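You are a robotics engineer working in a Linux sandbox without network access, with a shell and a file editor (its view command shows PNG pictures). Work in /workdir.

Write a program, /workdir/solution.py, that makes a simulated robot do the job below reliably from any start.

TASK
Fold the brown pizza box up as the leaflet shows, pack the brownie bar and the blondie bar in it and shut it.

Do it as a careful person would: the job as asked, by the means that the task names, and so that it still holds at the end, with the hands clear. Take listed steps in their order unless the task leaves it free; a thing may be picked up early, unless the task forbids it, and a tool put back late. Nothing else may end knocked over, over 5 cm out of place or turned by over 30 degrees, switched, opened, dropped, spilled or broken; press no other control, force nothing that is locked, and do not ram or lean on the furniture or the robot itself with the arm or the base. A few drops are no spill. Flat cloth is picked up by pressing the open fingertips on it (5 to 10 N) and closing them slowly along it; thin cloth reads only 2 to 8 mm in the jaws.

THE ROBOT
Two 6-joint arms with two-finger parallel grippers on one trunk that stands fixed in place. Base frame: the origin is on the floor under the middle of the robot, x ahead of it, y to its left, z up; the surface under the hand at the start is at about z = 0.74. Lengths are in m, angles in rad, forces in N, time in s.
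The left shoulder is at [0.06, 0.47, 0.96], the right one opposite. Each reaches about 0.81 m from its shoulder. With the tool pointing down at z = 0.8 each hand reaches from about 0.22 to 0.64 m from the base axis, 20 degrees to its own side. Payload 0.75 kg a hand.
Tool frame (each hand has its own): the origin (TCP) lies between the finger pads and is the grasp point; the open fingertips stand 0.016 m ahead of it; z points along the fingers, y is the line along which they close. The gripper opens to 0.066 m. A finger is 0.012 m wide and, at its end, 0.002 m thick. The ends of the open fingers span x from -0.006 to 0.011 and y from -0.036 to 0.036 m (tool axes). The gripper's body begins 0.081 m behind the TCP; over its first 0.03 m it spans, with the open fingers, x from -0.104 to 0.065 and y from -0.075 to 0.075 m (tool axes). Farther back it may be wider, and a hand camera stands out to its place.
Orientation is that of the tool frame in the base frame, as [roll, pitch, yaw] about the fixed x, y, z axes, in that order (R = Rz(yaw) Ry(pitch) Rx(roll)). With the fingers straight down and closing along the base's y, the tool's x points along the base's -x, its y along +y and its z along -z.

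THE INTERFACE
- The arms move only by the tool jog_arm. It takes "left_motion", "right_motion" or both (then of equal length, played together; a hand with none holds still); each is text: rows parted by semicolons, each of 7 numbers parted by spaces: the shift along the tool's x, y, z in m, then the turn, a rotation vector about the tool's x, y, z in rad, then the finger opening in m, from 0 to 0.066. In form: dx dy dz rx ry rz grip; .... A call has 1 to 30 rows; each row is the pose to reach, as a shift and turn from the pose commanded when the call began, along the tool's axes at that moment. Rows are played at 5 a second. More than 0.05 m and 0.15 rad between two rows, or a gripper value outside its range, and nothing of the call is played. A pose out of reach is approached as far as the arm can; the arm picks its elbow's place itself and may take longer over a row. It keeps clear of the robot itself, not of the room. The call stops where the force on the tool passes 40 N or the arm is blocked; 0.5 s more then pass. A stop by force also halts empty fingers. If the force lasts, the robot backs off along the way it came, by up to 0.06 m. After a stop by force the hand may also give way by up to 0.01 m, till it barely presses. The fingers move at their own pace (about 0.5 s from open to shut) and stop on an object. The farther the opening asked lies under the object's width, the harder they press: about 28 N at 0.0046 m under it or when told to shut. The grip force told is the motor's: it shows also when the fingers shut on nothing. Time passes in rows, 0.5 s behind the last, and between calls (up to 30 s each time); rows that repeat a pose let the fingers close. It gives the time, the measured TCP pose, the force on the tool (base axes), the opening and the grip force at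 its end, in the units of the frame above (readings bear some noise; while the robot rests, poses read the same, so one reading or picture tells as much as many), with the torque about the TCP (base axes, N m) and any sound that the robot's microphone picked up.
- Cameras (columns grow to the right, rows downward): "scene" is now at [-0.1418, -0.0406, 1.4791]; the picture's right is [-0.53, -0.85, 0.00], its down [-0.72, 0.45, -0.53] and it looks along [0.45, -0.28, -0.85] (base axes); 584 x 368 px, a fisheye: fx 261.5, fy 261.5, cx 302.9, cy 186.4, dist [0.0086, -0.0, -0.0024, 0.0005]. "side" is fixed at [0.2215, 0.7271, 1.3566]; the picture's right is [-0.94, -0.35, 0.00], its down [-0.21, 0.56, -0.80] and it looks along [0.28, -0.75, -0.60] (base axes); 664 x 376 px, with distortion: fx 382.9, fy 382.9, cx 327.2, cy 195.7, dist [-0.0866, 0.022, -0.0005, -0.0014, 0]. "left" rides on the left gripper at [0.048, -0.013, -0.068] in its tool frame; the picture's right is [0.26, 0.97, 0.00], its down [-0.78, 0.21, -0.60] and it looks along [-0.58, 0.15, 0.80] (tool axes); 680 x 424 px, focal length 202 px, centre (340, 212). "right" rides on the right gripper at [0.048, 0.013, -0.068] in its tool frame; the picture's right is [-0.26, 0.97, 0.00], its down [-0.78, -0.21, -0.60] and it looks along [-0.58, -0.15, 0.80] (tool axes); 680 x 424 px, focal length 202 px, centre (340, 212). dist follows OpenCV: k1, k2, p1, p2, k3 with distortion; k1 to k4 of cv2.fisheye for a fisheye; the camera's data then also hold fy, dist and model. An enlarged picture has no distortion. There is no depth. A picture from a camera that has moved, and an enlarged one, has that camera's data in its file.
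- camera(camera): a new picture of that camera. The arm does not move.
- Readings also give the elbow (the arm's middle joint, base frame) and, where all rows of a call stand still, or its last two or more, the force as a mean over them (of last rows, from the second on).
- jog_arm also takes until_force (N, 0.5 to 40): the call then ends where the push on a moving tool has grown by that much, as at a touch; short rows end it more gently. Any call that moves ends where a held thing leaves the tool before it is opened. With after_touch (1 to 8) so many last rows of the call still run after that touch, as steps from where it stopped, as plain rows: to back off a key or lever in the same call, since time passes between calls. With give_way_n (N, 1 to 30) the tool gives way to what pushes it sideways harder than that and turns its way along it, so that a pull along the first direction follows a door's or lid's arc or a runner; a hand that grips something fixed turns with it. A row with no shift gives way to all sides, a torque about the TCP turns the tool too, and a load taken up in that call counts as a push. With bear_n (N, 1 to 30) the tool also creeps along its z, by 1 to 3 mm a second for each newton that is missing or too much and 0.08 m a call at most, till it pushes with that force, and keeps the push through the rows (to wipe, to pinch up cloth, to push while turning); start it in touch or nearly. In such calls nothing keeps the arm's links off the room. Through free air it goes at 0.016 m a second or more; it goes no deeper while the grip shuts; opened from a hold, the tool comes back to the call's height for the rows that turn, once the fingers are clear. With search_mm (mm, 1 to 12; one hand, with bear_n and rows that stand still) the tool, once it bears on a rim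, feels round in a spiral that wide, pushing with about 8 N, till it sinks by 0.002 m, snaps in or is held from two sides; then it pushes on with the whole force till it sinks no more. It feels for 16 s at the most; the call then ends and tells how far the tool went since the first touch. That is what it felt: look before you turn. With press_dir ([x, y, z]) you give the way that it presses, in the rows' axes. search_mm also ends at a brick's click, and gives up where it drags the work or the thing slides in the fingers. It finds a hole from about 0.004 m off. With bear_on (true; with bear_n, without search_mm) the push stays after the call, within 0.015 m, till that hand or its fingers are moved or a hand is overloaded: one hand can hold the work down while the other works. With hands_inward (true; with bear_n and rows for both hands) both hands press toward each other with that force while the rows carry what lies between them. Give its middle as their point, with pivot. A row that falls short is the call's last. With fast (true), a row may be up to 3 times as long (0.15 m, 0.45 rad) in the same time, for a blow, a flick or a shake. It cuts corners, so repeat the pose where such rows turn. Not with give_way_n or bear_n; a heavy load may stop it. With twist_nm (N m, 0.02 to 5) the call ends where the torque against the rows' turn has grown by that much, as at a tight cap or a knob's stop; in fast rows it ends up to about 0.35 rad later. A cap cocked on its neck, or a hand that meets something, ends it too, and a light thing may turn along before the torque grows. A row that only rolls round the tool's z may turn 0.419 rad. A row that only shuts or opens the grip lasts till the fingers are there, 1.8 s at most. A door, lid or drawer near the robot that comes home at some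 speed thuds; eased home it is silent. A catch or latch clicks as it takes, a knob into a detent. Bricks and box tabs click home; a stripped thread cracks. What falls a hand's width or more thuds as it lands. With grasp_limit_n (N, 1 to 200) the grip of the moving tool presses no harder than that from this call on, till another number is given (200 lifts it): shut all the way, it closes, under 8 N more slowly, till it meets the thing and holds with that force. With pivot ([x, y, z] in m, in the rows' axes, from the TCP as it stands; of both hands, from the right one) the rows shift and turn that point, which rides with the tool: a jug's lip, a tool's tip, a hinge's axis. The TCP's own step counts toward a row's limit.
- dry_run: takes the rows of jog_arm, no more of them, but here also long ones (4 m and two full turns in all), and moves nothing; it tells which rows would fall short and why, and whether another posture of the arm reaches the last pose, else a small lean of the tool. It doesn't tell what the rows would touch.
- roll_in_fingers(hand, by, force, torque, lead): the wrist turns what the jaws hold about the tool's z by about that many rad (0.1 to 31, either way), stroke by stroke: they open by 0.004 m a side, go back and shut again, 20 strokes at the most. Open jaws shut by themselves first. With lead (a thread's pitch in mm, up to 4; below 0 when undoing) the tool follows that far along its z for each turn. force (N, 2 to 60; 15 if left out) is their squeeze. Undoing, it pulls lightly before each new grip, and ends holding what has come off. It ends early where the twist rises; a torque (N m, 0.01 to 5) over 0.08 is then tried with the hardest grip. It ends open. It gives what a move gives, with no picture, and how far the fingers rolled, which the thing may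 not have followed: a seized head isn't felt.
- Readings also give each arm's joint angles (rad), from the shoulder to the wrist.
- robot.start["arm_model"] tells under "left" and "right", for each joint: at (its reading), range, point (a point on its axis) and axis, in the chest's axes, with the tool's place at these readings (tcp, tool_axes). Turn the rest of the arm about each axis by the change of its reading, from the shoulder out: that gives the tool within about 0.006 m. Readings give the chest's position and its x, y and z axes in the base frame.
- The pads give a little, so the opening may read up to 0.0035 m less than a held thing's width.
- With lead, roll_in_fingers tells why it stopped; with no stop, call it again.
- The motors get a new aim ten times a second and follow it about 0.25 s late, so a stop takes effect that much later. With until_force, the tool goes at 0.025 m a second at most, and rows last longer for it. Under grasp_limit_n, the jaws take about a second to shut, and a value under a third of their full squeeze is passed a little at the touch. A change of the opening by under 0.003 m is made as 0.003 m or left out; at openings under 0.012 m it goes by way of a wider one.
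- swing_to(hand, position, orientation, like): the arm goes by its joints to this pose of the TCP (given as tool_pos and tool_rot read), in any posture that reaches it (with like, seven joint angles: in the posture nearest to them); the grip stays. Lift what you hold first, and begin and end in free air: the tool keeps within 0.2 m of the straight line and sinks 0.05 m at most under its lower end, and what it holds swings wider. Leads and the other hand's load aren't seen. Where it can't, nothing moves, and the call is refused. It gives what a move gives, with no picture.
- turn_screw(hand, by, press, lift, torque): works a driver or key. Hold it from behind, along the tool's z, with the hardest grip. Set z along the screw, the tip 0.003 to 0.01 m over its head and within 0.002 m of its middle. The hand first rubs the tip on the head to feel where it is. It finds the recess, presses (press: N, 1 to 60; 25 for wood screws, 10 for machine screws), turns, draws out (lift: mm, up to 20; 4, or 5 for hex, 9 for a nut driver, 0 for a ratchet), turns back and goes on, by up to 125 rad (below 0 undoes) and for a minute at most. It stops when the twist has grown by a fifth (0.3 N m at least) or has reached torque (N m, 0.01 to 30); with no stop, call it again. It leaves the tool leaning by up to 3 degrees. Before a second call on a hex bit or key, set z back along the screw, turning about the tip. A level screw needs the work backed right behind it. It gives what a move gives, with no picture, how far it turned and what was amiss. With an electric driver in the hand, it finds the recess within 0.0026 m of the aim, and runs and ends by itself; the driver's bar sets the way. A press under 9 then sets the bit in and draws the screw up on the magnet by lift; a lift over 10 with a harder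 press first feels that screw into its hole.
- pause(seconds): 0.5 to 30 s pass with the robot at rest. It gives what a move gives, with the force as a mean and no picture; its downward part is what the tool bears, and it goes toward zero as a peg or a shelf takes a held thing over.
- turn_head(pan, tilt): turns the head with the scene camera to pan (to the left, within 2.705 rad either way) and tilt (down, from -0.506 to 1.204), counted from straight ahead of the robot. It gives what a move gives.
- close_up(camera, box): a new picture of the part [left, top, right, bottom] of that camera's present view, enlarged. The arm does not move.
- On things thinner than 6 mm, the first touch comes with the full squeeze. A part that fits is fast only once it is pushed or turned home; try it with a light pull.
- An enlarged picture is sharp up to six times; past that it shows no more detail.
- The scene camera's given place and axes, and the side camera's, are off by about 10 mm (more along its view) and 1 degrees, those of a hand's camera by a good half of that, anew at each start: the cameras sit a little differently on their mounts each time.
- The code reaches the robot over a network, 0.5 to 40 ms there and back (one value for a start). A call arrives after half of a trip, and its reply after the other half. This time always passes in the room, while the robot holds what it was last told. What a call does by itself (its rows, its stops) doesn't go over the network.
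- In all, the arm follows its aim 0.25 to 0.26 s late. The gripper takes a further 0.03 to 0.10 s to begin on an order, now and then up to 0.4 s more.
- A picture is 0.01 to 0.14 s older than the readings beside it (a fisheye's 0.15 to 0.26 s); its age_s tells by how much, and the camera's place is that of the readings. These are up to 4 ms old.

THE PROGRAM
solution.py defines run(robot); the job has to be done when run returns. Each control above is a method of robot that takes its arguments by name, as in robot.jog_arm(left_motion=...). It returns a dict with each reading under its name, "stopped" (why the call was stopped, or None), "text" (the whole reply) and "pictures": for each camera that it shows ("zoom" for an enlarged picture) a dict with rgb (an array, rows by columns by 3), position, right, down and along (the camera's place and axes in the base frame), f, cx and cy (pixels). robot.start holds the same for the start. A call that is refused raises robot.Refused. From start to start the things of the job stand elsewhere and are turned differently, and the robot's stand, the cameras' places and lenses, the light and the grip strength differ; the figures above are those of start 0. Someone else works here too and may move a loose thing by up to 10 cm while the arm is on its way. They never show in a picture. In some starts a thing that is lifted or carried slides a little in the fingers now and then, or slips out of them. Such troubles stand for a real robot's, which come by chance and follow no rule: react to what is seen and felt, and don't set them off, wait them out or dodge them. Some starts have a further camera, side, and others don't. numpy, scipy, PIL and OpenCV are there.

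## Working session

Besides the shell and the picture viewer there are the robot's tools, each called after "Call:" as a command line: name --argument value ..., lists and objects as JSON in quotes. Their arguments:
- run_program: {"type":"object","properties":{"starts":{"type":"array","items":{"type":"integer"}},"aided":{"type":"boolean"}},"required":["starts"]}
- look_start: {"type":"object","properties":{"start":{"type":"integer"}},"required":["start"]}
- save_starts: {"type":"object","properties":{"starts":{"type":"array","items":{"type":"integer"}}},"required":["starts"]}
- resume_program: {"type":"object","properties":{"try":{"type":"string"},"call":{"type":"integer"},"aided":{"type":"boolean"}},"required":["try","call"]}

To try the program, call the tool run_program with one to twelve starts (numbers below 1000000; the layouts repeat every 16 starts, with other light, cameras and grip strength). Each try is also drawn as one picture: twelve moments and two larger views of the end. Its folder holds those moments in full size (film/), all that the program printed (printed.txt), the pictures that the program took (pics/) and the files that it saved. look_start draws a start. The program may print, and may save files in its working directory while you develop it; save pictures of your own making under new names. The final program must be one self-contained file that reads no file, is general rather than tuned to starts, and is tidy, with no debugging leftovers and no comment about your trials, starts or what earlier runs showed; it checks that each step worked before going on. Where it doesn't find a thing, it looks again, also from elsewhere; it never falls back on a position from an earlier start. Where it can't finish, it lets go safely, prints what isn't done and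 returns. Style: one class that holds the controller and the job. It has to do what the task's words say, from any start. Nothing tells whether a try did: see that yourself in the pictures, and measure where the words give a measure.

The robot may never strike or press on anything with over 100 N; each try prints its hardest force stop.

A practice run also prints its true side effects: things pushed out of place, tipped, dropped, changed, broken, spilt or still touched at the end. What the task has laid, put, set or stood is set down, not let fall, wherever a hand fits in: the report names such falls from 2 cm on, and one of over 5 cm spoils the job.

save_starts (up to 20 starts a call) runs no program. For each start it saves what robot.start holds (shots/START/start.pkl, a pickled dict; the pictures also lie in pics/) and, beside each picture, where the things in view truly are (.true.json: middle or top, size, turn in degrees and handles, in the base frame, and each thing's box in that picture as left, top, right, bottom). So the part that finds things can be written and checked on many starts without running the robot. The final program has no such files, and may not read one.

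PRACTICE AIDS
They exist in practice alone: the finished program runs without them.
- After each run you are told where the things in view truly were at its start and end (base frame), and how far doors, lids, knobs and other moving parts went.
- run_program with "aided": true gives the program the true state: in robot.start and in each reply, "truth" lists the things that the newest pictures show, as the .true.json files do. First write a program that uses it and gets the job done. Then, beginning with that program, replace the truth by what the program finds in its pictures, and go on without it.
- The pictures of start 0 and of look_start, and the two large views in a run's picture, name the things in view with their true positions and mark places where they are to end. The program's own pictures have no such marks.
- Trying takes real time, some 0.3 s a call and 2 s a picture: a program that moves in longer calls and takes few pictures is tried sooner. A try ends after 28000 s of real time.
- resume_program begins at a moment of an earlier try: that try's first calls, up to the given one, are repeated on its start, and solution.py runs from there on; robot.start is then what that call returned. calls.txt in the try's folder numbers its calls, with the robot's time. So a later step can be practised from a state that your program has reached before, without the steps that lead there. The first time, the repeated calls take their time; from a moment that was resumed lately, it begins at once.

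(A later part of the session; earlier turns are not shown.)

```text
truly, parts that move: brown pizza box left side turns from 90 (shut) to 0 (open) degrees: 0 at the start, 0 to 143.9 on the way, 89.5 at the end; brown pizza box left back ear turns from 90 (shut) to 0 (open) degrees: 0 at the start, -12.5 to 149.4 on the way, 89.6 at the end; brown pizza box back wall turns from 90 (shut) to 0 (open) degrees: -0 at the start, -0.5 to 90.5 on the way, 90.1 at the end; brown pizza box left front ear turns from 90 (shut) to 0 (open) degrees: -0 at the start, -12.5 to 135 on the way, 89.6 at the end; brown pizza box front wall turns from 90 (shut) to 0 (open) degrees: -0 at the start, -0.2 to 92.5 on the way, 89.5 at the end; brown pizza box wall top turns from 90 (shut) to 0 (open) degrees: -0 at the start, -0 to 90.4 on the way, 86.8 at the end; brown pizza box right side turns from 90 (shut) to 0 (open) degrees: 0 at the start, 0 to 143.8 on the way, 89.3 at the end; brown pizza box inner wall turns from 90 (shut) to 0 (open) degrees: -0 at the start, -0 to 129.2 on the way, 92.4 at the end

start 131: the program ran to its end; ended at 951 s after 463 calls; force stops 0; side effects: none; picture: runs/078_start131/film.png
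truly, at the start (base frame, m): brown pizza box middle [0.314, 0.155, 0.741], turned 40.0 degrees; brownie bar middle [0.482, -0.091, 0.75], turned 43.0 degrees; brown pizza box inside top [0.313, 0.156, 0.742], turned 40.0 degrees; blondie bar middle [0.623, -0.091, 0.75], turned 31.0 degrees; brown pizza box right side middle [0.404, 0.23, 0.741], turned to 0.0 degrees (shut 90.0, open 0.0); brown pizza box right front ear middle [0.481, 0.137, 0.741], turned to -0.0 degrees (shut 90.0, open 0.0); brown pizza box front wall middle [0.392, 0.063, 0.741], turned to -0.0 degrees (shut 90.0, open 0.0); brown pizza box left front ear middle [0.303, -0.013, 0.741], turned to -0.0 degrees (shut 90.0, open 0.0); brown pizza box right back ear middle [0.326, 0.322, 0.741], turned to 0.0 degrees (shut 90.0, open 0.0); brown pizza box back wall middle [0.236, 0.248, 0.741], turned to -0.0 degrees (shut 90.0, open 0.0); brown pizza box wall top middle [0.41, 0.041, 0.741], turned to -0.0 degrees (shut 90.0, open 0.0); brown pizza box inner wall middle [0.428, 0.02, 0.741], turned to -0.0 degrees (shut 90.0, open 0.0); brown pizza box left side middle [0.224, 0.08, 0.741], turned to 0.0 degrees (shut 90.0, open 0.0); brown pizza box left back ear middle [0.147, 0.172, 0.741], turned to 0.0 degrees (shut 90.0, open 0.0); brown pizza box right lid wing middle [0.242, 0.41, 0.741], turned to 0.0 degrees (shut 90.0, open 0.0); brown pizza box lid middle [0.161, 0.337, 0.741], turned to 0.0 degrees (shut 90.0, open 0.0)
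truly, at the end (base frame, m): brown pizza box middle [0.41, -0.041, 0.741], turned 11.0 degrees; brownie bar middle [0.415, 0.002, 0.752], turned 10.0 degrees; brown pizza box inside top [0.41, -0.04, 0.742], turned 11.0 degrees; blondie bar middle [0.426, -0.071, 0.752], turned 10.0 degrees; brown pizza box left front ear middle [0.367, -0.144, 0.767], turned to 89.6 degrees (shut 90.0, open 0.0); brown pizza box wall top middle [0.428, -0.132, 0.793], turned to 88.5 degrees (shut 90.0, open 0.0); brown pizza box front wall middle [0.428, -0.134, 0.767], turned to 89.5 degrees (shut 90.0, open 0.0); brown pizza box lid flap middle [0.427, -0.127, 0.772], turned to 89.5 degrees (shut 90.0, open 0.0); brown pizza box inner wall middle [0.427, -0.129, 0.768], turned to 90.7 degrees (shut 90.0, open 0.0); leaflet middle [0.552, 0.503, 0.873], turned -55.0 degrees; brown pizza box left lid wing middle [0.325, -0.057, 0.773], turned to 91.3 degrees (shut 90.0, open 0.0); brown pizza box right front ear middle [0.489, -0.12, 0.767], turned to 89.6 degrees (shut 90.0, open 0.0); brown pizza box left side middle [0.321, -0.058, 0.767], turned to 89.3 degrees (shut 90.0, open 0.0); brown pizza box lid middle [0.41, -0.037, 0.794], turned to 90.5 degrees (shut 90.0, open 0.0); brown pizza box back wall middle [0.393, 0.052, 0.767], turned to 89.1 degrees (shut 90.0, open 0.0); brown pizza box left back ear middle [0.331, 0.038, 0.767], turned to 89.5 degrees (shut 90.0, open 0.0)
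truly, parts that move: brown pizza box right side turns from 90 (shut) to 0 (open) degrees: 0 at the start, 0 to 140.6 on the way, 89.2 at the end; brown pizza box right front ear turns from 90 (shut) to 0 (open) degrees: -0 at the start, -5.8 to 135.1 on the way, 89.6 at the end; brown pizza box front wall turns from 90 (shut) to 0 (open) degrees: -0 at the start, -0.2 to 90.5 on the way, 89.5 at the end; brown pizza box left front ear turns from 90 (shut) to 0 (open) degrees: -0 at the start, -6.7 to 133.8 on the way, 89.6 at the end; brown pizza box right back ear turns from 90 (shut) to 0 (open) degrees: 0 at the start, -5.8 to 152.6 on the way, 89.5 at the end; brown pizza box back wall turns from 90 (shut) to 0 (open) degrees: -0 at the start, -0.4 to 90.5 on the way, 89.1 at the end; brown pizza box wall top turns from 90 (shut) to 0 (open) degrees: -0 at the start, -0.5 to 90.3 on the way, 88.5 at the end; brown pizza box inner wall turns from 90 (shut) to 0 (open) degrees: -0 at the start, -0 to 130.1 on the way, 90.7 at the end

start 132: the program ran to its end; ended at 831 s after 395 calls; force stops 0; side effects: none; picture: runs/078_start132/film.png
truly, at the start (base frame, m): brown pizza box middle [0.343, -0.025, 0.741], turned -17.0 degrees; brownie bar middle [0.293, -0.313, 0.75], turned 20.0 degrees; brown pizza box inside top [0.343, -0.024, 0.742], turned -17.0 degrees; blondie bar middle [0.483, -0.318, 0.75], turned -19.0 degrees; brown pizza box back wall middle [0.378, 0.091, 0.741], turned to -0.0 degrees (shut 90.0, open 0.0); brown pizza box left side middle [0.231, 0.009, 0.741], turned to 0.0 degrees (shut 90.0, open 0.0); brown pizza box right side middle [0.455, -0.059, 0.741], turned to 0.0 degrees (shut 90.0, open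 0.0); brown pizza box left back ear middle [0.266, 0.124, 0.741], turned to 0.0 degrees (shut 90.0, open 0.0); brown pizza box right back ear middle [0.489, 0.056, 0.741], turned to 0.0 degrees (shut 90.0, open 0.0); brown pizza box front wall middle [0.308, -0.14, 0.741], turned to -0.0 degrees (shut 90.0, open 0.0); brown pizza box wall top middle [0.3, -0.168, 0.741], turned to -0.0 degrees (shut 90.0, open 0.0); brown pizza box left front ear middle [0.196, -0.107, 0.741], turned to -0.0 degrees (shut 90.0, open 0.0); brown pizza box lid middle [0.412, 0.203, 0.741], turned to 0.0 degrees (shut 90.0, open 0.0); brown pizza box right front ear middle [0.419, -0.175, 0.741], turned to -0.0 degrees (shut 90.0, open 0.0); brown pizza box inner wall middle [0.291, -0.194, 0.741], turned to -0.0 degrees (shut 90.0, open 0.0); brown pizza box left lid wing middle [0.309, 0.238, 0.741], turned to 0.0 degrees (shut 90.0, open 0.0)
truly, at the end (base frame, m): brown pizza box middle [0.408, -0.044, 0.741], turned 9.0 degrees; brownie bar middle [0.406, -0.003, 0.752], turned 8.0 degrees; brown pizza box inside top [0.408, -0.043, 0.742], turned 9.0 degrees; blondie bar middle [0.416, -0.073, 0.752], turned 9.0 degrees; brown pizza box wall top middle [0.422, -0.135, 0.793], turned to 87.0 degrees (shut 90.0, open 0.0); brown pizza box left front ear middle [0.361, -0.144, 0.767], turned to 89.6 degrees (shut 90.0, open 0.0); brown pizza box front wall middle [0.422, -0.137, 0.767], turned to 89.5 degrees (shut 90.0, open 0.0); brown pizza box inner wall middle [0.422, -0.132, 0.768], turned to 92.2 degrees (shut 90.0, open 0.0); brown pizza box lid flap middle [0.421, -0.13, 0.765], turned to 87.7 degrees (shut 90.0, open 0.0); brown pizza box right front ear middle [0.483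, -0.126, 0.767], turned to 89.6 degrees (shut 90.0, open 0.0); brown pizza box left lid wing middle [0.322, -0.056, 0.769], turned to 91.4 degrees (shut 90.0, open 0.0); brown pizza box left side middle [0.318, -0.057, 0.767], turned to 89.3 degrees (shut 90.0, open 0.0); brown pizza box lid middle [0.408, -0.04, 0.79], turned to 92.5 degrees (shut 90.0, open 0.0); brown pizza box back wall middle [0.394, 0.05, 0.767], turned to 89.5 degrees (shut 90.0, open 0.0); brown pizza box left back ear middle [0.332, 0.038, 0.767], turned to 89.6 degrees (shut 90.0, open 0.0); brown pizza box right lid wing middle [0.494, -0.03, 0.769], turned to 91.6 degrees (shut 90.0, open 0.0)
truly, parts that move: brown pizza box back wall turns from 90 (shut) to 0 (open) degrees: -0 at the start, -0.4 to 90.5 on the way, 89.5 at the end; brown pizza box left side turns from 90 (shut) to 0 (open) degrees: 0 at the start, 0 to 143.8 on the way, 89.3 at the end; brown pizza box right side turns from 90 (shut) to 0 (open) degrees: 0 at the start, 0 to 145 on the way, 89.4 at the end; brown pizza box left back ear turns from 90 (shut) to 0 (open) degrees: 0 at the start, -12.3 to 149.2 on the way, 89.6 at the end; brown pizza box right back ear turns from 90 (shut) to 0 (open) degrees: 0 at the start, -14.8 to 152.1 on the way, 89.6 at the end; brown pizza box front wall turns from 90 (shut) to 0 (open) degrees: -0 at the start, -0.2 to 92.3 on the way, 89.5 at the end; brown pizza box wall top turns from 90 (shut) to 0 (open) degrees: -0 at the start, -0 to 89.5 on the way, 87 at the end; brown pizza box left front ear turns from 90 (shut) to 0 (open) degrees: -0 at the start, -12.3 to 134.8 on the way, 89.6 at the end

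start 133: the program ran to its end; ended at 891 s after 419 calls; force stops 0; side effects: none; picture: runs/078_start133/film.png
truly, at the start (base frame, m): brown pizza box middle [0.396, -0.021, 0.741], turned -16.0 degrees; brownie bar middle [0.284, -0.301, 0.75], turned 9.0 degrees; brown pizza box inside top [0.397, -0.02, 0.742], turned -16.0 degrees; blondie bar middle [0.453, -0.312, 0.75], turned 29.0 degrees; brown pizza box left side middle [0.284, 0.011, 0.741], turned to 0.0 degrees (shut 90.0, open 0.0); brown pizza box left back ear middle [0.317, 0.127, 0.741], turned to 0.0 degrees (shut 90.0, open 0.0); brown pizza box back wall middle [0.429, 0.095, 0.741], turned to -0.0 degrees (shut 90.0, open 0.0); brown pizza box left front ear middle [0.251, -0.106, 0.741], turned to -0.0 degrees (shut 90.0, open 0.0); brown pizza box left lid wing middle [0.358, 0.241, 0.741], turned to 0.0 degrees (shut 90.0, open 0.0); brown pizza box front wall middle [0.363, -0.137, 0.741], turned to -0.0 degrees (shut 90.0, open 0.0); brown pizza box lid middle [0.461, 0.208, 0.741], turned to 0.0 degrees (shut 90.0, open 0.0); brown pizza box right side middle [0.509, -0.053, 0.741], turned to 0.0 degrees (shut 90.0, open 0.0); brown pizza box right back ear middle [0.541, 0.063, 0.741], turned to 0.0 degrees (shut 90.0, open 0.0); brown pizza box wall top middle [0.355, -0.164, 0.741], turned to -0.0 degrees (shut 90.0, open 0.0); brown pizza box inner wall middle [0.348, -0.191, 0.741], turned to -0.0 degrees (shut 90.0, open 0.0); brown pizza box right lid wing middle [0.567, 0.182, 0.741], turned to 0.0 degrees (shut 90.0, open 0.0)
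truly, at the end (base frame, m): brown pizza box middle [0.418, -0.037, 0.741], turned 11.0 degrees; brownie bar middle [0.416, 0.006, 0.752], turned -170.0 degrees; brown pizza box inside top [0.417, -0.036, 0.742], turned 11.0 degrees; blondie bar middle [0.424, -0.066, 0.752], turned 10.0 degrees; brown pizza box left front ear middle [0.374, -0.139, 0.767], turned to 89.6 degrees (shut 90.0, open 0.0); brown pizza box wall top middle [0.435, -0.128, 0.793], turned to 86.8 degrees (shut 90.0, open 0.0); brown pizza box front wall middle [0.435, -0.13, 0.767], turned to 89.5 degrees (shut 90.0, open 0.0); brown pizza box inner wall middle [0.434, -0.125, 0.768], turned to 92.4 degrees (shut 90.0, open 0.0); brown pizza box lid flap middle [0.434, -0.123, 0.766], turned to 89.1 degrees (shut 90.0, open 0.0); brown pizza box right front ear middle [0.496, -0.117, 0.767], turned to 89.6 degrees (shut 90.0, open 0.0); brown pizza box left lid wing middle [0.332, -0.053, 0.77], turned to 91.6 degrees (shut 90.0, open 0.0); brown pizza box left side middle [0.328, -0.054, 0.767], turned to 89.3 degrees (shut 90.0, open 0.0); brown pizza box back wall middle [0.4, 0.056, 0.767], turned to 90.3 degrees (shut 90.0, open 0.0); brown pizza box lid middle [0.417, -0.034, 0.791], turned to 91.2 degrees (shut 90.0, open 0.0); brown pizza box left back ear middle [0.338, 0.042, 0.767], turned to 89.8 degrees (shut 90.0, open 0.0); brown pizza box right lid wing middle [0.503, -0.021, 0.77], turned to 90.9 degrees (shut 90.0, open 0.0)
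truly, parts that move: brown pizza box left side turns from 90 (shut) to 0 (open) degrees: 0 at the start, 0 to 141 on the way, 89.3 at the end; brown pizza box left back ear turns from 90 (shut) to 0 (open) degrees: 0 at the start, -6.9 to 149.5 on the way, 89.8 at the end; brown pizza box back wall turns from 90 (shut) to 0 (open) degrees: -0 at the start, -0.3 to 90.5 on the way, 90.3 at the end; brown pizza box left front ear turns from 90 (shut) to 0 (open) degrees: -0 at the start, -6.9 to 134.9 on the way, 89.6 at the end; brown pizza box left lid wing turns from 90 (shut) to 0 (open) degrees: 0 at the start, 0 to 153.5 on the way, 91.6 at the end; brown pizza box front wall turns from 90 (shut) to 0 (open) degrees: -0 at the start, -0.1 to 92.7 on the way, 89.5 at the end; brown pizza box lid turns from 90 (shut) to 0 (open) degrees: 0 at the start, -6.1 to 91.2 on the way, 91.2 at the end; brown pizza box right side turns from 90 (shut) to 0 (open) degrees: 0 at the start, 0 to 141.7 on the way, 89.3 at the end

start 134: the program ran to its end; ended at 869 s after 415 calls; force stops 0; side effects: none; picture: runs/078_start134/film.png
truly, at the start (base frame, m): brown pizza box middle [0.323, 0.017, 0.741], turned -20.0 degrees; brownie bar middle [0.306, -0.319, 0.75], turned 12.0 degrees; brown pizza box inside top [0.324, 0.019, 0.742], turned -20.0 degrees; blondie bar middle [0.463, -0.345, 0.75], turned 21.0 degrees; brown pizza box back wall middle [0.365, 0.131, 0.741], turned to -0.0 degrees (shut 90.0, open 0.0); brown pizza box right side middle [0.433, -0.023, 0.741], turned to 0.0 degrees (shut 90.0, open 0.0); brown pizza box right back ear middle [0.474, 0.089, 0.741], turned to 0.0 degrees (shut 90.0, open 0.0); brown pizza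 box left side middle [0.213, 0.058, 0.741], turned to 0.0 degrees (shut 90.0, open 0.0); brown pizza box left back ear middle [0.255, 0.171, 0.741], turned to 0.0 degrees (shut 90.0, open 0.0); brown pizza box front wall middle [0.281, -0.096, 0.741], turned to -0.0 degrees (shut 90.0, open 0.0); brown pizza box lid middle [0.406, 0.24, 0.741], turned to 0.0 degrees (shut 90.0, open 0.0); brown pizza box wall top middle [0.271, -0.122, 0.741], turned to -0.0 degrees (shut 90.0, open 0.0); brown pizza box right front ear middle [0.39, -0.137, 0.741], turned to -0.0 degrees (shut 90.0, open 0.0); brown pizza box left front ear middle [0.172, -0.056, 0.741], turned to -0.0 degrees (shut 90.0, open 0.0); brown pizza box right lid wing middle [0.509, 0.206, 0.741], turned to 0.0 degrees (shut 90.0, open 0.0); brown pizza box inner wall middle [0.262, -0.149, 0.741], turned to -0.0 degrees (shut 90.0, open 0.0)
truly, at the end (base frame, m): brown pizza box middle [0.402, -0.045, 0.741], turned 10.0 degrees; brownie bar middle [0.395, -0.006, 0.752], turned -170.0 degrees; brown pizza box inside top [0.402, -0.044, 0.742], turned 10.0 degrees; blondie bar middle [0.404, -0.075, 0.752], turned 11.0 degrees; brown pizza box left front ear middle [0.358, -0.147, 0.767], turned to 89.6 degrees (shut 90.0, open 0.0); brown pizza box wall top middle [0.419, -0.136, 0.793], turned to 86.6 degrees (shut 90.0, open 0.0); brown pizza box front wall middle [0.419, -0.139, 0.767], turned to 89.5 degrees (shut 90.0, open 0.0); brown pizza box inner wall middle [0.418, -0.134, 0.768], turned to 92.6 degrees (shut 90.0, open 0.0); brown pizza box lid flap middle [0.418, -0.131, 0.765], turned to 88.3 degrees (shut 90.0, open 0.0); brown pizza box right front ear middle [0.48, -0.125, 0.767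], turned to 89.6 degrees (shut 90.0, open 0.0); brown pizza box left lid wing middle [0.317, -0.06, 0.769], turned to 91.4 degrees (shut 90.0, open 0.0); brown pizza box left side middle [0.313, -0.061, 0.767], turned to 89.3 degrees (shut 90.0, open 0.0); brown pizza box back wall middle [0.386, 0.048, 0.767], turned to 90.0 degrees (shut 90.0, open 0.0); brown pizza box lid middle [0.402, -0.042, 0.79], turned to 91.9 degrees (shut 90.0, open 0.0); brown pizza box left back ear middle [0.324, 0.035, 0.767], turned to 89.6 degrees (shut 90.0, open 0.0); brown pizza box right back ear middle [0.449, 0.057, 0.767], turned to 89.6 degrees (shut 90.0, open 0.0)
truly, parts that move: brown pizza box back wall turns from 90 (shut) to 0 (open) degrees: -0 at the start, -1.3 to 90.5 on the way, 90 at the end; brown pizza box right side turns from 90 (shut) to 0 (open) degrees: 0 at the start, 0 to 145.3 on the way, 89.8 at the end; brown pizza box right back ear turns from 90 (shut) to 0 (open) degrees: 0 at the start, -16 to 151.9 on the way, 89.6 at the end; brown pizza box left side turns from 90 (shut) to 0 (open) degrees: 0 at the start, 0 to 142.5 on the way, 89.3 at the end; brown pizza box left back ear turns from 90 (shut) to 0 (open) degrees: 0 at the start, -9.8 to 147.6 on the way, 89.6 at the end; brown pizza box front wall turns from 90 (shut) to 0 (open) degrees: -0 at the start, -0.2 to 90.5 on the way, 89.5 at the end; brown pizza box lid turns from 90 (shut) to 0 (open) degrees: 0 at the start, -9.7 to 91.9 on the way, 91.9 at the end; brown pizza box wall top turns from 90 (shut) to 0 (open) degrees: -0 at the start, -0 to 92.8 on the way, 86.6 at the end

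start 135: the program ran to its end; ended at 827 s after 393 calls; force stops 0; side effects: none; picture: runs/078_start135/film.png
truly, at the start (base frame, m): brown pizza box middle [0.388, 0.051, 0.741], turned 32.0 degrees; brownie bar middle [0.291, -0.314, 0.75], turned 18.0 degrees; brown pizza box inside top [0.388, 0.052, 0.742], turned 32.0 degrees; blondie bar middle [0.513, -0.29, 0.75], turned 16.0 degrees; brown pizza box back wall middle [0.324, 0.153, 0.741], turned to -0.0 degrees (shut 90.0, open 0.0); brown pizza box left side middle [0.29, -0.012, 0.741], turned to 0.0 degrees (shut 90.0, open 0.0); brown pizza box left back ear middle [0.225, 0.09, 0.741], turned to 0.0 degrees (shut 90.0, open 0.0); brown pizza box right side middle [0.487, 0.114, 0.741], turned to 0.0 degrees (shut 90.0, open 0.0); brown pizza box front wall middle [0.453, -0.051, 0.741], turned to -0.0 degrees (shut 90.0, open 0.0); brown pizza box right back ear middle [0.422, 0.215, 0.741], turned to 0.0 degrees (shut 90.0, open 0.0); brown pizza box left front ear middle [0.355, -0.114, 0.741], turned to -0.0 degrees (shut 90.0, open 0.0); brown pizza box wall top middle [0.468, -0.075, 0.741], turned to -0.0 degrees (shut 90.0, open 0.0); brown pizza box lid middle [0.261, 0.252, 0.741], turned to 0.0 degrees (shut 90.0, open 0.0); brown pizza box right front ear middle [0.552, 0.011, 0.741], turned to -0.0 degrees (shut 90.0, open 0.0); brown pizza box inner wall middle [0.483, -0.098, 0.741], turned to -0.0 degrees (shut 90.0, open 0.0); brown pizza box left lid wing middle [0.167, 0.197, 0.741], turned to 0.0 degrees (shut 90.0, open 0.0)
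truly, at the end (base frame, m): brown pizza box middle [0.408, -0.044, 0.741], turned 11.0 degrees; brownie bar middle [0.401, -0.001, 0.752], turned 11.0 degrees; brown pizza box inside top [0.407, -0.043, 0.742], turned 11.0 degrees; blondie bar middle [0.416, -0.072, 0.752], turned 11.0 degrees; brown pizza box left front ear middle [0.364, -0.146, 0.767], turned to 89.6 degrees (shut 90.0, open 0.0); brown pizza box wall top middle [0.425, -0.135, 0.793], turned to 87.0 degrees (shut 90.0, open 0.0); brown pizza box front wall middle [0.426, -0.137, 0.767], turned to 89.5 degrees (shut 90.0, open 0.0); brown pizza box inner wall middle [0.425, -0.132, 0.768], turned to 92.2 degrees (shut 90.0, open 0.0); brown pizza box lid flap middle [0.424, -0.13, 0.767], turned to 89.4 degrees (shut 90.0, open 0.0); brown pizza box right front ear middle [0.486, -0.123, 0.767], turned to 89.6 degrees (shut 90.0, open 0.0); brown pizza box left lid wing middle [0.322, -0.061, 0.77], turned to 91.3 degrees (shut 90.0, open 0.0); brown pizza box left side middle [0.318, -0.061, 0.767], turned to 89.3 degrees (shut 90.0, open 0.0); brown pizza box lid middle [0.407, -0.041, 0.791], turned to 90.9 degrees (shut 90.0, open 0.0); brown pizza box back wall middle [0.389, 0.049, 0.767], turned to 90.3 degrees (shut 90.0, open 0.0); brown pizza box left back ear middle [0.328, 0.035, 0.767], turned to 89.8 degrees (shut 90.0, open 0.0); brown pizza box right back ear middle [0.452, 0.059, 0.767], turned to 89.8 degrees (shut 90.0, open 0.0)
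truly, parts that move: brown pizza box back wall turns from 90 (shut) to 0 (open) degrees: -0 at the start, -2 to 90.5 on the way, 90.3 at the end; brown pizza box left side turns from 90 (shut) to 0 (open) degrees: 0 at the start, 0 to 142.7 on the way, 89.3 at the end; brown pizza box left back ear turns from 90 (shut) to 0 (open) degrees: 0 at the start, -10.2 to 148.7 on the way, 89.8 at the end; brown pizza box right side turns from 90 (shut) to 0 (open) degrees: 0 at the start, 0 to 143.8 on the way, 89.2 at the end; brown pizza box front wall turns from 90 (shut) to 0 (open) degrees: -0 at the start, -0.2 to 93.2 on the way, 89.5 at the end; brown pizza box right back ear turns from 90 (shut) to 0 (open) degrees: 0 at the start, -12.3 to 151.7 on the way, 89.8 at the end; brown pizza box left front ear turns from 90 (shut) to 0 (open) degrees: -0 at the start, -10.2 to 134.8 on the way, 89.6 at the end; brown pizza box wall top turns from 90 (shut) to 0 (open) degrees: -0 at the start, -0 to 92.3 on the way, 87 at the end

start 136: the program ran to its end; ended at 868 s after 408 calls; force stops 0; side effects: none; picture: runs/078_start136/film.png
truly, at the start (base frame, m): brown pizza box middle [0.431, 0.024, 0.741], turned 6.0 degrees; brownie bar middle [0.35, -0.322, 0.75], turned 3.0 degrees; brown pizza box inside top [0.431, 0.025, 0.742], turned 6.0 degrees; blondie bar middle [0.568, -0.339, 0.75], turned 27.0 degrees; brown pizza box left side middle [0.314, 0.012, 0.741], turned to 0.0 degrees (shut 90.0, open 0.0); brown pizza box left back ear middle [0.303, 0.132, 0.741], turned to 0.0 degrees (shut 90.0, open 0.0); brown pizza box back wall middle [0.419, 0.144, 0.741], turned to -0.0 degrees (shut 90.0, open 0.0); brown pizza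 box left front ear middle [0.327, -0.109, 0.741], turned to -0.0 degrees (shut 90.0, open 0.0); brown pizza box front wall middle [0.443, -0.096, 0.741], turned to -0.0 degrees (shut 90.0, open 0.0); brown pizza box wall top middle [0.445, -0.125, 0.741], turned to -0.0 degrees (shut 90.0, open 0.0); brown pizza box right side middle [0.548, 0.035, 0.741], turned to 0.0 degrees (shut 90.0, open 0.0); brown pizza box inner wall middle [0.448, -0.153, 0.741], turned to -0.0 degrees (shut 90.0, open 0.0); brown pizza box right back ear middle [0.536, 0.154, 0.741], turned to 0.0 degrees (shut 90.0, open 0.0); brown pizza box left lid wing middle [0.3, 0.254, 0.741], turned to 0.0 degrees (shut 90.0, open 0.0); brown pizza box lid middle [0.408, 0.26, 0.741], turned to 0.0 degrees (shut 90.0, open 0.0); brown pizza box right front ear middle [0.559, -0.086, 0.741], turned to -0.0 degrees (shut 90.0, open 0.0)
truly, at the end (base frame, m): brown pizza box middle [0.414, -0.047, 0.741], turned 8.0 degrees; brownie bar middle [0.418, -0.006, 0.752], turned 8.0 degrees; brown pizza box inside top [0.414, -0.045, 0.742], turned 8.0 degrees; blondie bar middle [0.425, -0.078, 0.752], turned 8.0 degrees; brown pizza box wall top middle [0.427, -0.138, 0.793], turned to 87.8 degrees (shut 90.0, open 0.0); brown pizza box left front ear middle [0.366, -0.147, 0.767], turned to 89.6 degrees (shut 90.0, open 0.0); brown pizza box front wall middle [0.428, -0.14, 0.767], turned to 89.5 degrees (shut 90.0, open 0.0); brown pizza box inner wall middle [0.427, -0.135, 0.768], turned to 91.4 degrees (shut 90.0, open 0.0); brown pizza box lid flap middle [0.426, -0.133, 0.769], turned to 89.7 degrees (shut 90.0, open 0.0); brown pizza box right front ear middle [0.489, -0.129, 0.767],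 turned to 89.6 degrees (shut 90.0, open 0.0); brown pizza box left lid wing middle [0.328, -0.059, 0.771], turned to 91.1 degrees (shut 90.0, open 0.0); brown pizza box left side middle [0.324, -0.06, 0.767], turned to 89.2 degrees (shut 90.0, open 0.0); brown pizza box lid middle [0.413, -0.043, 0.792], turned to 90.6 degrees (shut 90.0, open 0.0); brown pizza box back wall middle [0.4, 0.047, 0.767], turned to 90.0 degrees (shut 90.0, open 0.0); brown pizza box left back ear middle [0.338, 0.036, 0.767], turned to 89.6 degrees (shut 90.0, open 0.0); brown pizza box right back ear middle [0.464, 0.054, 0.767], turned to 89.6 degrees (shut 90.0, open 0.0)
truly, parts that move: brown pizza box left side turns from 90 (shut) to 0 (open) degrees: 0 at the start, 0 to 141.1 on the way, 89.2 at the end; brown pizza box left back ear turns from 90 (shut) to 0 (open) degrees: 0 at the start, -6.2 to 148.9 on the way, 89.6 at the end; brown pizza box back wall turns from 90 (shut) to 0 (open) degrees: -0 at the start, -0.6 to 90.5 on the way, 90 at the end; brown pizza box left front ear turns from 90 (shut) to 0 (open) degrees: -0 at the start, -6.1 to 143.4 on the way, 89.6 at the end; brown pizza box front wall turns from 90 (shut) to 0 (open) degrees: -0 at the start, -0.1 to 90.5 on the way, 89.5 at the end; brown pizza box wall top turns from 90 (shut) to 0 (open) degrees: -0 at the start, -0.6 to 90.7 on the way, 87.8 at the end; brown pizza box right side turns from 90 (shut) to 0 (open) degrees: 0 at the start, 0 to 142.4 on the way, 89.4 at the end; brown pizza box inner wall turns from 90 (shut) to 0 (open) degrees: -0 at the start, -0 to 128.8 on the way, 91.4 at the end

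start 137: the program ran to its end; ended at 989 s after 477 calls; force stops 0; side effects: none; picture: runs/078_start137/film.png
truly, at the start (base frame, m): brown pizza box middle [0.344, 0.151, 0.741], turned 25.0 degrees; brownie bar middle [0.497, -0.1, 0.75], turned 44.0 degrees; brown pizza box inside top [0.343, 0.152, 0.742], turned 25.0 degrees; blondie bar middle [0.635, 0.196, 0.75], turned 5.0 degrees; brown pizza box left front ear middle [0.29, -0.009, 0.741], turned to -0.0 degrees (shut 90.0, open 0.0); brown pizza box inner wall middle [0.419, -0.009, 0.741], turned to -0.0 degrees (shut 90.0, open 0.0); brown pizza box wall top middle [0.407, 0.016, 0.741], turned to -0.0 degrees (shut 90.0, open 0.0); brown pizza box front wall middle [0.395, 0.042, 0.741], turned to -0.0 degrees (shut 90.0, open 0.0); brown pizza box left side middle [0.238, 0.101, 0.741], turned to 0.0 degrees (shut 90.0, open 0.0); brown pizza box right back ear middle [0.398, 0.309, 0.741], turned to 0.0 degrees (shut 90.0, open 0.0); brown pizza box right front ear middle [0.501, 0.091, 0.741], turned to -0.0 degrees (shut 90.0, open 0.0); brown pizza box back wall middle [0.292, 0.26, 0.741], turned to -0.0 degrees (shut 90.0, open 0.0); brown pizza box right side middle [0.45, 0.201, 0.741], turned to 0.0 degrees (shut 90.0, open 0.0); brown pizza box right lid wing middle [0.339, 0.416, 0.741], turned to 0.0 degrees (shut 90.0, open 0.0); brown pizza box lid middle [0.243, 0.366, 0.741], turned to 0.0 degrees (shut 90.0, open 0.0); brown pizza box left back ear middle [0.187, 0.21, 0.741], turned to 0.0 degrees (shut 90.0, open 0.0)
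truly, at the end (base frame, m): brown pizza box middle [0.412, -0.037, 0.741], turned 9.0 degrees; brownie bar middle [0.422, -0.065, 0.752], turned 9.0 degrees; brown pizza box inside top [0.411, -0.036, 0.742], turned 9.0 degrees; blondie bar middle [0.408, -0.003, 0.752], turned 9.0 degrees; brown pizza box wall top middle [0.425, -0.129, 0.793], turned to 87.6 degrees (shut 90.0, open 0.0); brown pizza box left front ear middle [0.364, -0.138, 0.767], turned to 89.6 degrees (shut 90.0, open 0.0); leaflet middle [0.412, 0.591, 0.873], turned -46.0 degrees; brown pizza box front wall middle [0.426, -0.131, 0.767], turned to 89.5 degrees (shut 90.0, open 0.0); brown pizza box inner wall middle [0.425, -0.126, 0.768], turned to 91.6 degrees (shut 90.0, open 0.0); brown pizza box lid flap middle [0.424, -0.122, 0.769], turned to 86.9 degrees (shut 90.0, open 0.0); brown pizza box right front ear middle [0.487, -0.119, 0.767], turned to 89.6 degrees (shut 90.0, open 0.0); brown pizza box left lid wing middle [0.325, -0.048, 0.771], turned to 91.6 degrees (shut 90.0, open 0.0); brown pizza box left side middle [0.321, -0.051, 0.767], turned to 89.3 degrees (shut 90.0, open 0.0); brown pizza box back wall middle [0.397, 0.057, 0.767], turned to 87.7 degrees (shut 90.0, open 0.0); brown pizza box left back ear middle [0.335, 0.045, 0.767], turned to 89.5 degrees (shut 90.0, open 0.0); brown pizza box lid middle [0.411, -0.032, 0.792], turned to 93.0 degrees (shut 90.0, open 0.0)
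truly, parts that move: brown pizza box left front ear turns from 90 (shut) to 0 (open) degrees: -0 at the start, -9 to 134.3 on the way, 89.6 at the end; brown pizza box inner wall turns from 90 (shut) to 0 (open) degrees: -0 at the start, -0.6 to 129 on the way, 91.6 at the end; brown pizza box wall top turns from 90 (shut) to 0 (open) degrees: -0 at the start, -0.7 to 91.9 on the way, 87.6 at the end; brown pizza box front wall turns from 90 (shut) to 0 (open) degrees: -0 at the start, -0.2 to 90.5 on the way, 89.5 at the end; brown pizza box left side turns from 90 (shut) to 0 (open) degrees: 0 at the start, 0 to 142.9 on the way, 89.3 at the end; brown pizza box right back ear turns from 90 (shut) to 0 (open) degrees: 0 at the start, -5.9 to 152.5 on the way, 89.5 at the end; brown pizza box right front ear turns from 90 (shut) to 0 (open) degrees: -0 at the start, -6 to 136 on the way, 89.6 at the end; brown pizza box back wall turns from 90 (shut) to 0 (open) degrees: -0 at the start, -1.3 to 90.5 on the way, 87.7 at the end

start 138: the program ran to its end; ended at 803 s after 381 calls; force stops 0; side effects: none; picture: runs/078_start138/film.png
truly, at the start (base frame, m): brown pizza box middle [0.317, -0.01, 0.741], turned 7.0 degrees; brownie bar middle [0.31, -0.298, 0.75], turned 15.0 degrees; brown pizza box inside top [0.317, -0.009, 0.742], turned 7.0 degrees; blondie bar middle [0.525, -0.291, 0.75], turned -6.0 degrees; brown pizza box left side middle [0.201, -0.024, 0.741], turned to 0.0 degrees (shut 90.0, open 0.0); brown pizza box back wall middle [0.303, 0.11, 0.741], turned to -0.0 degrees (shut 90.0, open 0.0); brown pizza box front wall middle [0.332, -0.13, 0.741], turned to -0.0 degrees (shut 90.0, open 0.0); brown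 pizza box left back ear middle [0.187, 0.095, 0.741], turned to 0.0 degrees (shut 90.0, open 0.0); brown pizza box right side middle [0.433, 0.004, 0.741], turned to 0.0 degrees (shut 90.0, open 0.0); brown pizza box left front ear middle [0.216, -0.145, 0.741], turned to -0.0 degrees (shut 90.0, open 0.0); brown pizza box wall top middle [0.335, -0.158, 0.741], turned to -0.0 degrees (shut 90.0, open 0.0); brown pizza box inner wall middle [0.339, -0.186, 0.741], turned to -0.0 degrees (shut 90.0, open 0.0); brown pizza box right back ear middle [0.419, 0.123, 0.741], turned to 0.0 degrees (shut 90.0, open 0.0); brown pizza box right front ear middle [0.448, -0.116, 0.741], turned to -0.0 degrees (shut 90.0, open 0.0); brown pizza box lid middle [0.289, 0.226, 0.741], turned to 0.0 degrees (shut 90.0, open 0.0); brown pizza box left lid wing middle [0.18, 0.217, 0.741], turned to 0.0 degrees (shut 90.0, open 0.0)
truly, at the end (base frame, m): brown pizza box middle [0.406, -0.042, 0.741], turned 9.0 degrees; brownie bar middle [0.407, 0.002, 0.752], turned 10.0 degrees; brown pizza box inside top [0.406, -0.041, 0.742], turned 9.0 degrees; blondie bar middle [0.414, -0.073, 0.752], turned 9.0 degrees; brown pizza box left front ear middle [0.36, -0.143, 0.767], turned to 89.6 degrees (shut 90.0, open 0.0); brown pizza box wall top middle [0.421, -0.134, 0.793], turned to 87.5 degrees (shut 90.0, open 0.0); brown pizza box front wall middle [0.421, -0.136, 0.767], turned to 89.5 degrees (shut 90.0, open 0.0); brown pizza box inner wall middle [0.42, -0.131, 0.768], turned to 91.6 degrees (shut 90.0, open 0.0); brown pizza box lid flap middle [0.42, -0.127, 0.769], turned to 87.1 degrees (shut 90.0, open 0.0); brown pizza box right front ear middle [0.482, -0.124, 0.767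], turned to 89.6 degrees (shut 90.0, open 0.0); brown pizza box left lid wing middle [0.32, -0.054, 0.771], turned to 91.2 degrees (shut 90.0, open 0.0); brown pizza box left side middle [0.316, -0.057, 0.767], turned to 89.3 degrees (shut 90.0, open 0.0); brown pizza box lid middle [0.405, -0.037, 0.792], turned to 92.8 degrees (shut 90.0, open 0.0); brown pizza box back wall middle [0.391, 0.052, 0.767], turned to 87.7 degrees (shut 90.0, open 0.0); brown pizza box left back ear middle [0.329, 0.039, 0.767], turned to 89.5 degrees (shut 90.0, open 0.0); brown pizza box right back ear middle [0.454, 0.059, 0.767], turned to 89.5 degrees (shut 90.0, open 0.0)
truly, parts that move: brown pizza box left side turns from 90 (shut) to 0 (open) degrees: 0 at the start, 0 to 141.5 on the way, 89.3 at the end; brown pizza box back wall turns from 90 (shut) to 0 (open) degrees: -0 at the start, -1.9 to 90.5 on the way, 87.7 at the end; brown pizza box front wall turns from 90 (shut) to 0 (open) degrees: -0 at the start, -0.1 to 90.5 on the way, 89.5 at the end; brown pizza box left back ear turns from 90 (shut) to 0 (open) degrees: 0 at the start, -7.5 to 149.2 on the way, 89.5 at the end; brown pizza box right side turns from 90 (shut) to 0 (open) degrees: 0 at the start, 0 to 143.1 on the way, 89.4 at the end; brown pizza box left front ear turns from 90 (shut) to 0 (open) degrees: -0 at the start, -7.6 to 133.7 on the way, 89.6 at the end; brown pizza box wall top turns from 90 (shut) to 0 (open) degrees: -0 at the start, -0 to 89.9 on the way, 87.5 at the end; brown pizza box inner wall turns from 90 (shut) to 0 (open) degrees: -0 at the start, -0 to 127.6 on the way, 91.6 at the end

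start 139: the program ran to its end; ended at 865 s after 413 calls; force stops 1, the hardest at 42 N; side effects: none; picture: runs/078_start139/film.png
truly, at the start (base frame, m): brown pizza box middle [0.37, 0.022, 0.741], turned -6.0 degrees; brownie bar middle [0.351, -0.347, 0.75], turned -5.0 degrees; brown pizza box inside top [0.37, 0.023, 0.742], turned -6.0 degrees; blondie bar middle [0.547, -0.322, 0.75], turned 31.0 degrees; brown pizza box front wall middle [0.357, -0.098, 0.741], turned to -0.0 degrees (shut 90.0, open 0.0); brown pizza box left side middle [0.253, 0.035, 0.741], turned to 0.0 degrees (shut 90.0, open 0.0); brown pizza box wall top middle [0.354, -0.126, 0.741], turned to -0.0 degrees (shut 90.0, open 0.0); brown pizza box right side middle [0.486, 0.009, 0.741], turned to 0.0 degrees (shut 90.0, open 0.0); brown pizza box back wall middle [0.383, 0.142, 0.741], turned to -0.0 degrees (shut 90.0, open 0.0); brown pizza box left front ear middle [0.241, -0.086, 0.741], turned to -0.0 degrees (shut 90.0, open 0.0); brown pizza box inner wall middle [0.351, -0.154, 0.741], turned to -0.0 degrees (shut 90.0, open 0.0); brown pizza box right front ear middle [0.473, -0.111, 0.741], turned to -0.0 degrees (shut 90.0, open 0.0); brown pizza box left back ear middle [0.267, 0.154, 0.741], turned to 0.0 degrees (shut 90.0, open 0.0); brown pizza box right back ear middle [0.499, 0.129, 0.741], turned to 0.0 degrees (shut 90.0, open 0.0); brown pizza box lid middle [0.395, 0.258, 0.741], turned to 0.0 degrees (shut 90.0, open 0.0); brown pizza box left lid wing middle [0.288, 0.274, 0.741], turned to 0.0 degrees (shut 90.0, open 0.0)
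truly, at the end (base frame, m): brown pizza box middle [0.409, -0.03, 0.741], turned 10.0 degrees; brownie bar middle [0.407, 0.013, 0.752], turned 9.0 degrees; brown pizza box inside top [0.409, -0.029, 0.742], turned 10.0 degrees; blondie bar middle [0.421, -0.059, 0.752], turned 10.0 degrees; brown pizza box left front ear middle [0.363, -0.131, 0.767], turned to 89.6 degrees (shut 90.0, open 0.0); brown pizza box wall top middle [0.424, -0.121, 0.793], turned to 86.4 degrees (shut 90.0, open 0.0); brown pizza box front wall middle [0.425, -0.123, 0.767], turned to 89.5 degrees (shut 90.0, open 0.0); brown pizza box inner wall middle [0.424, -0.118, 0.768], turned to 92.8 degrees (shut 90.0, open 0.0); brown pizza box lid flap middle [0.424, -0.116, 0.769], turned to 89.8 degrees (shut 90.0, open 0.0); brown pizza box right front ear middle [0.486, -0.11, 0.767], turned to 89.6 degrees (shut 90.0, open 0.0); brown pizza box back wall middle [0.393, 0.063, 0.767], turned to 90.3 degrees (shut 90.0, open 0.0); brown pizza box left lid wing middle [0.323, -0.045, 0.771], turned to 91.3 degrees (shut 90.0, open 0.0); brown pizza box left back ear middle [0.33, 0.05, 0.767], turned to 89.8 degrees (shut 90.0, open 0.0); brown pizza box left side middle [0.319, -0.045, 0.767], turned to 89.2 degrees (shut 90.0, open 0.0); brown pizza box right back ear middle [0.456, 0.072, 0.767], turned to 89.8 degrees (shut 90.0, open 0.0); brown pizza box lid middle [0.408, -0.027, 0.792], turned to 90.5 degrees (shut 90.0, open 0.0)
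truly, parts that move: brown pizza box front wall turns from 90 (shut) to 0 (open) degrees: -0 at the start, -0.1 to 90.5 on the way, 89.5 at the end; brown pizza box left side turns from 90 (shut) to 0 (open) degrees: 0 at the start, 0 to 142.4 on the way, 89.2 at the end; brown pizza box wall top turns from 90 (shut) to 0 (open) degrees: -0 at the start, -0 to 89.1 on the way, 86.4 at the end; brown pizza box right side turns from 90 (shut) to 0 (open) degrees: 0 at the start, 0 to 143.7 on the way, 89.2 at the end; brown pizza box back wall turns from 90 (shut) to 0 (open) degrees: -0 at the start, -0.4 to 90.5 on the way, 90.3 at the end; brown pizza box left front ear turns from 90 (shut) to 0 (open) degrees: -0 at the start, -9.6 to 133.9 on the way, 89.6 at the end; brown pizza box inner wall turns from 90 (shut) to 0 (open) degrees: -0 at the start, -0.1 to 129.6 on the way, 92.8 at the end; brown pizza box right front ear turns from 90 (shut) to 0 (open) degrees: -0 at the start, -12.1 to 134.8 on the way, 89.6 at the end
```

View /workdir/runs/078_start129/film.png

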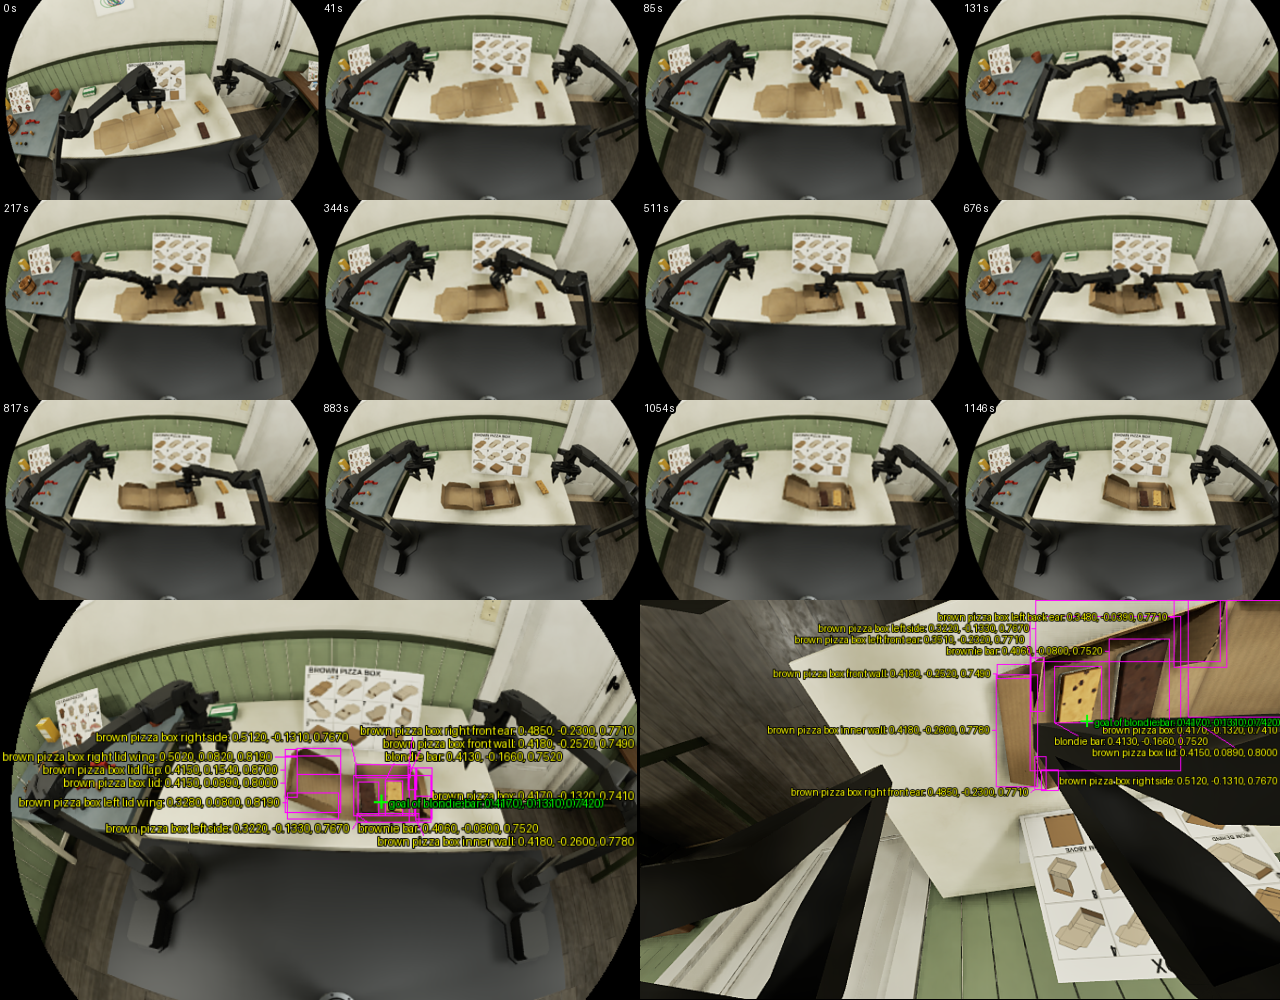

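```bash
cd /workdir && cp solution.py final_v2.py && ls runs/078_start129 && ls runs/078_start129/pics | tr '\n' ' ' | cut -c1-3000; cat runs/078_start129/printed.txt | head
```

```text
calls.txt
film
film.png
pics
printed.txt
solution.py
000_left.json 000_left.png 000_right.json 000_right.png 000_scene.json 000_scene.png 000_side.json 000_side.png 005_scene.json 005_scene.png 007_left.json 007_left.png 010_left.json 010_left.png 012_left.json 012_left.png 015_left.json 015_left.png 017_left.json 017_left.png 019_left.json 019_left.png 023_right.json 023_right.png 026_right.json 026_right.png 028_right.json 028_right.png 031_right.json 031_right.png 033_right.json 033_right.png 035_right.json 035_right.png 038_zoom.json 038_zoom.png 043_scene.json 043_scene.png 047_scene.json 047_scene.png 061_zoom.json 061_zoom.png 064_left.json 064_left.png 068_right.json 068_right.png 070_zoom.json 070_zoom.png 077_right.json 077_right.png 078_zoom.json 078_zoom.png 086_right.json 086_right.png 087_zoom.json 087_zoom.png 094_left.json 094_left.png 095_zoom.json 095_zoom.png 102_left.json 102_left.png 103_zoom.json 103_zoom.png 108_left.json 108_left.png 109_zoom.json 109_zoom.png 118_left.json 118_left.png 119_zoom.json 119_zoom.png 125_right.json 125_right.png 126_zoom.json 126_zoom.png 134_right.json 134_right.png 135_zoom.json 135_zoom.png 139_right.json 139_right.png 140_zoom.json 140_zoom.png 146_right.json 146_right.png 147_zoom.json 147_zoom.png 149_right.json 149_right.png 150_zoom.json 150_zoom.png 156_right.json 156_right.png 157_zoom.json 157_zoom.png 160_right.json 160_right.png 161_zoom.json 161_zoom.png 168_right.json 168_right.png 169_zoom.json 169_zoom.png 175_right.json 175_right.png 176_zoom.json 176_zoom.png 198_zoom.json 198_zoom.png 200_left.json 200_left.png 204_right.json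 204_right.png 206_zoom.json 206_zoom.png 213_left.json 213_left.png 214_zoom.json 214_zoom.png 219_left.json 219_left.png 220_zoom.json 220_zoom.png 235_scene.json 235_scene.png 237_zoom.json 237_zoom.png 239_left.json 239_left.png 242_right.json 242_right.png 244_zoom.json 244_zoom.png 252_left.json 252_left.png 253_zoom.json 253_zoom.png 259_left.json 259_left.png 260_zoom.json 260_zoom.png 270_zoom.json 270_zoom.png 272_left.json 272_left.png 275_right.json 275_right.png 277_zoom.json 277_zoom.png 279_right.json 279_right.png 280_zoom.json 280_zoom.png 288_left.json 288_left.png 289_zoom.json 289_zoom.png 291_left.json 291_left.png 292_zoom.json 292_zoom.png 298_left.json 298_left.png 299_zoom.json 299_zoom.png 307_left.json 307_left.png 308_zoom.json 308_zoom.png 310_left.json 310_left.png 311_zoom.json 311_zoom.png 316_left.json 316_left.png 317_zoom.json 317_zoom.png 319_left.json 319_left.png 320_zoom.json 320_zoom.png 325_left.json 325_left.png 326_zoom.json 326_zoom.png 328_left.json 328_left.png 329_zoom.json 329_zoom.png 333_left.json 333_left.png 334_zoom.json 334_zoom.png 336_left.json 336_left.png 337_zoom.json 337_zoom.png 342_left.json 342_left.png 343_zoom.json 343_zoom.png 345_left.json 345_left.png 346_zoom.json 346_zoom.png 351_left.json 351_left.png 352_zoom.json 352_zoom.png 355_zoom.json 355_zoom.png 357_left.json 357_left.png 360_right.json 360_right.png 362_zoom.json 362_zoom.png
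Not done (the box is not where it was): shutting the lid
```

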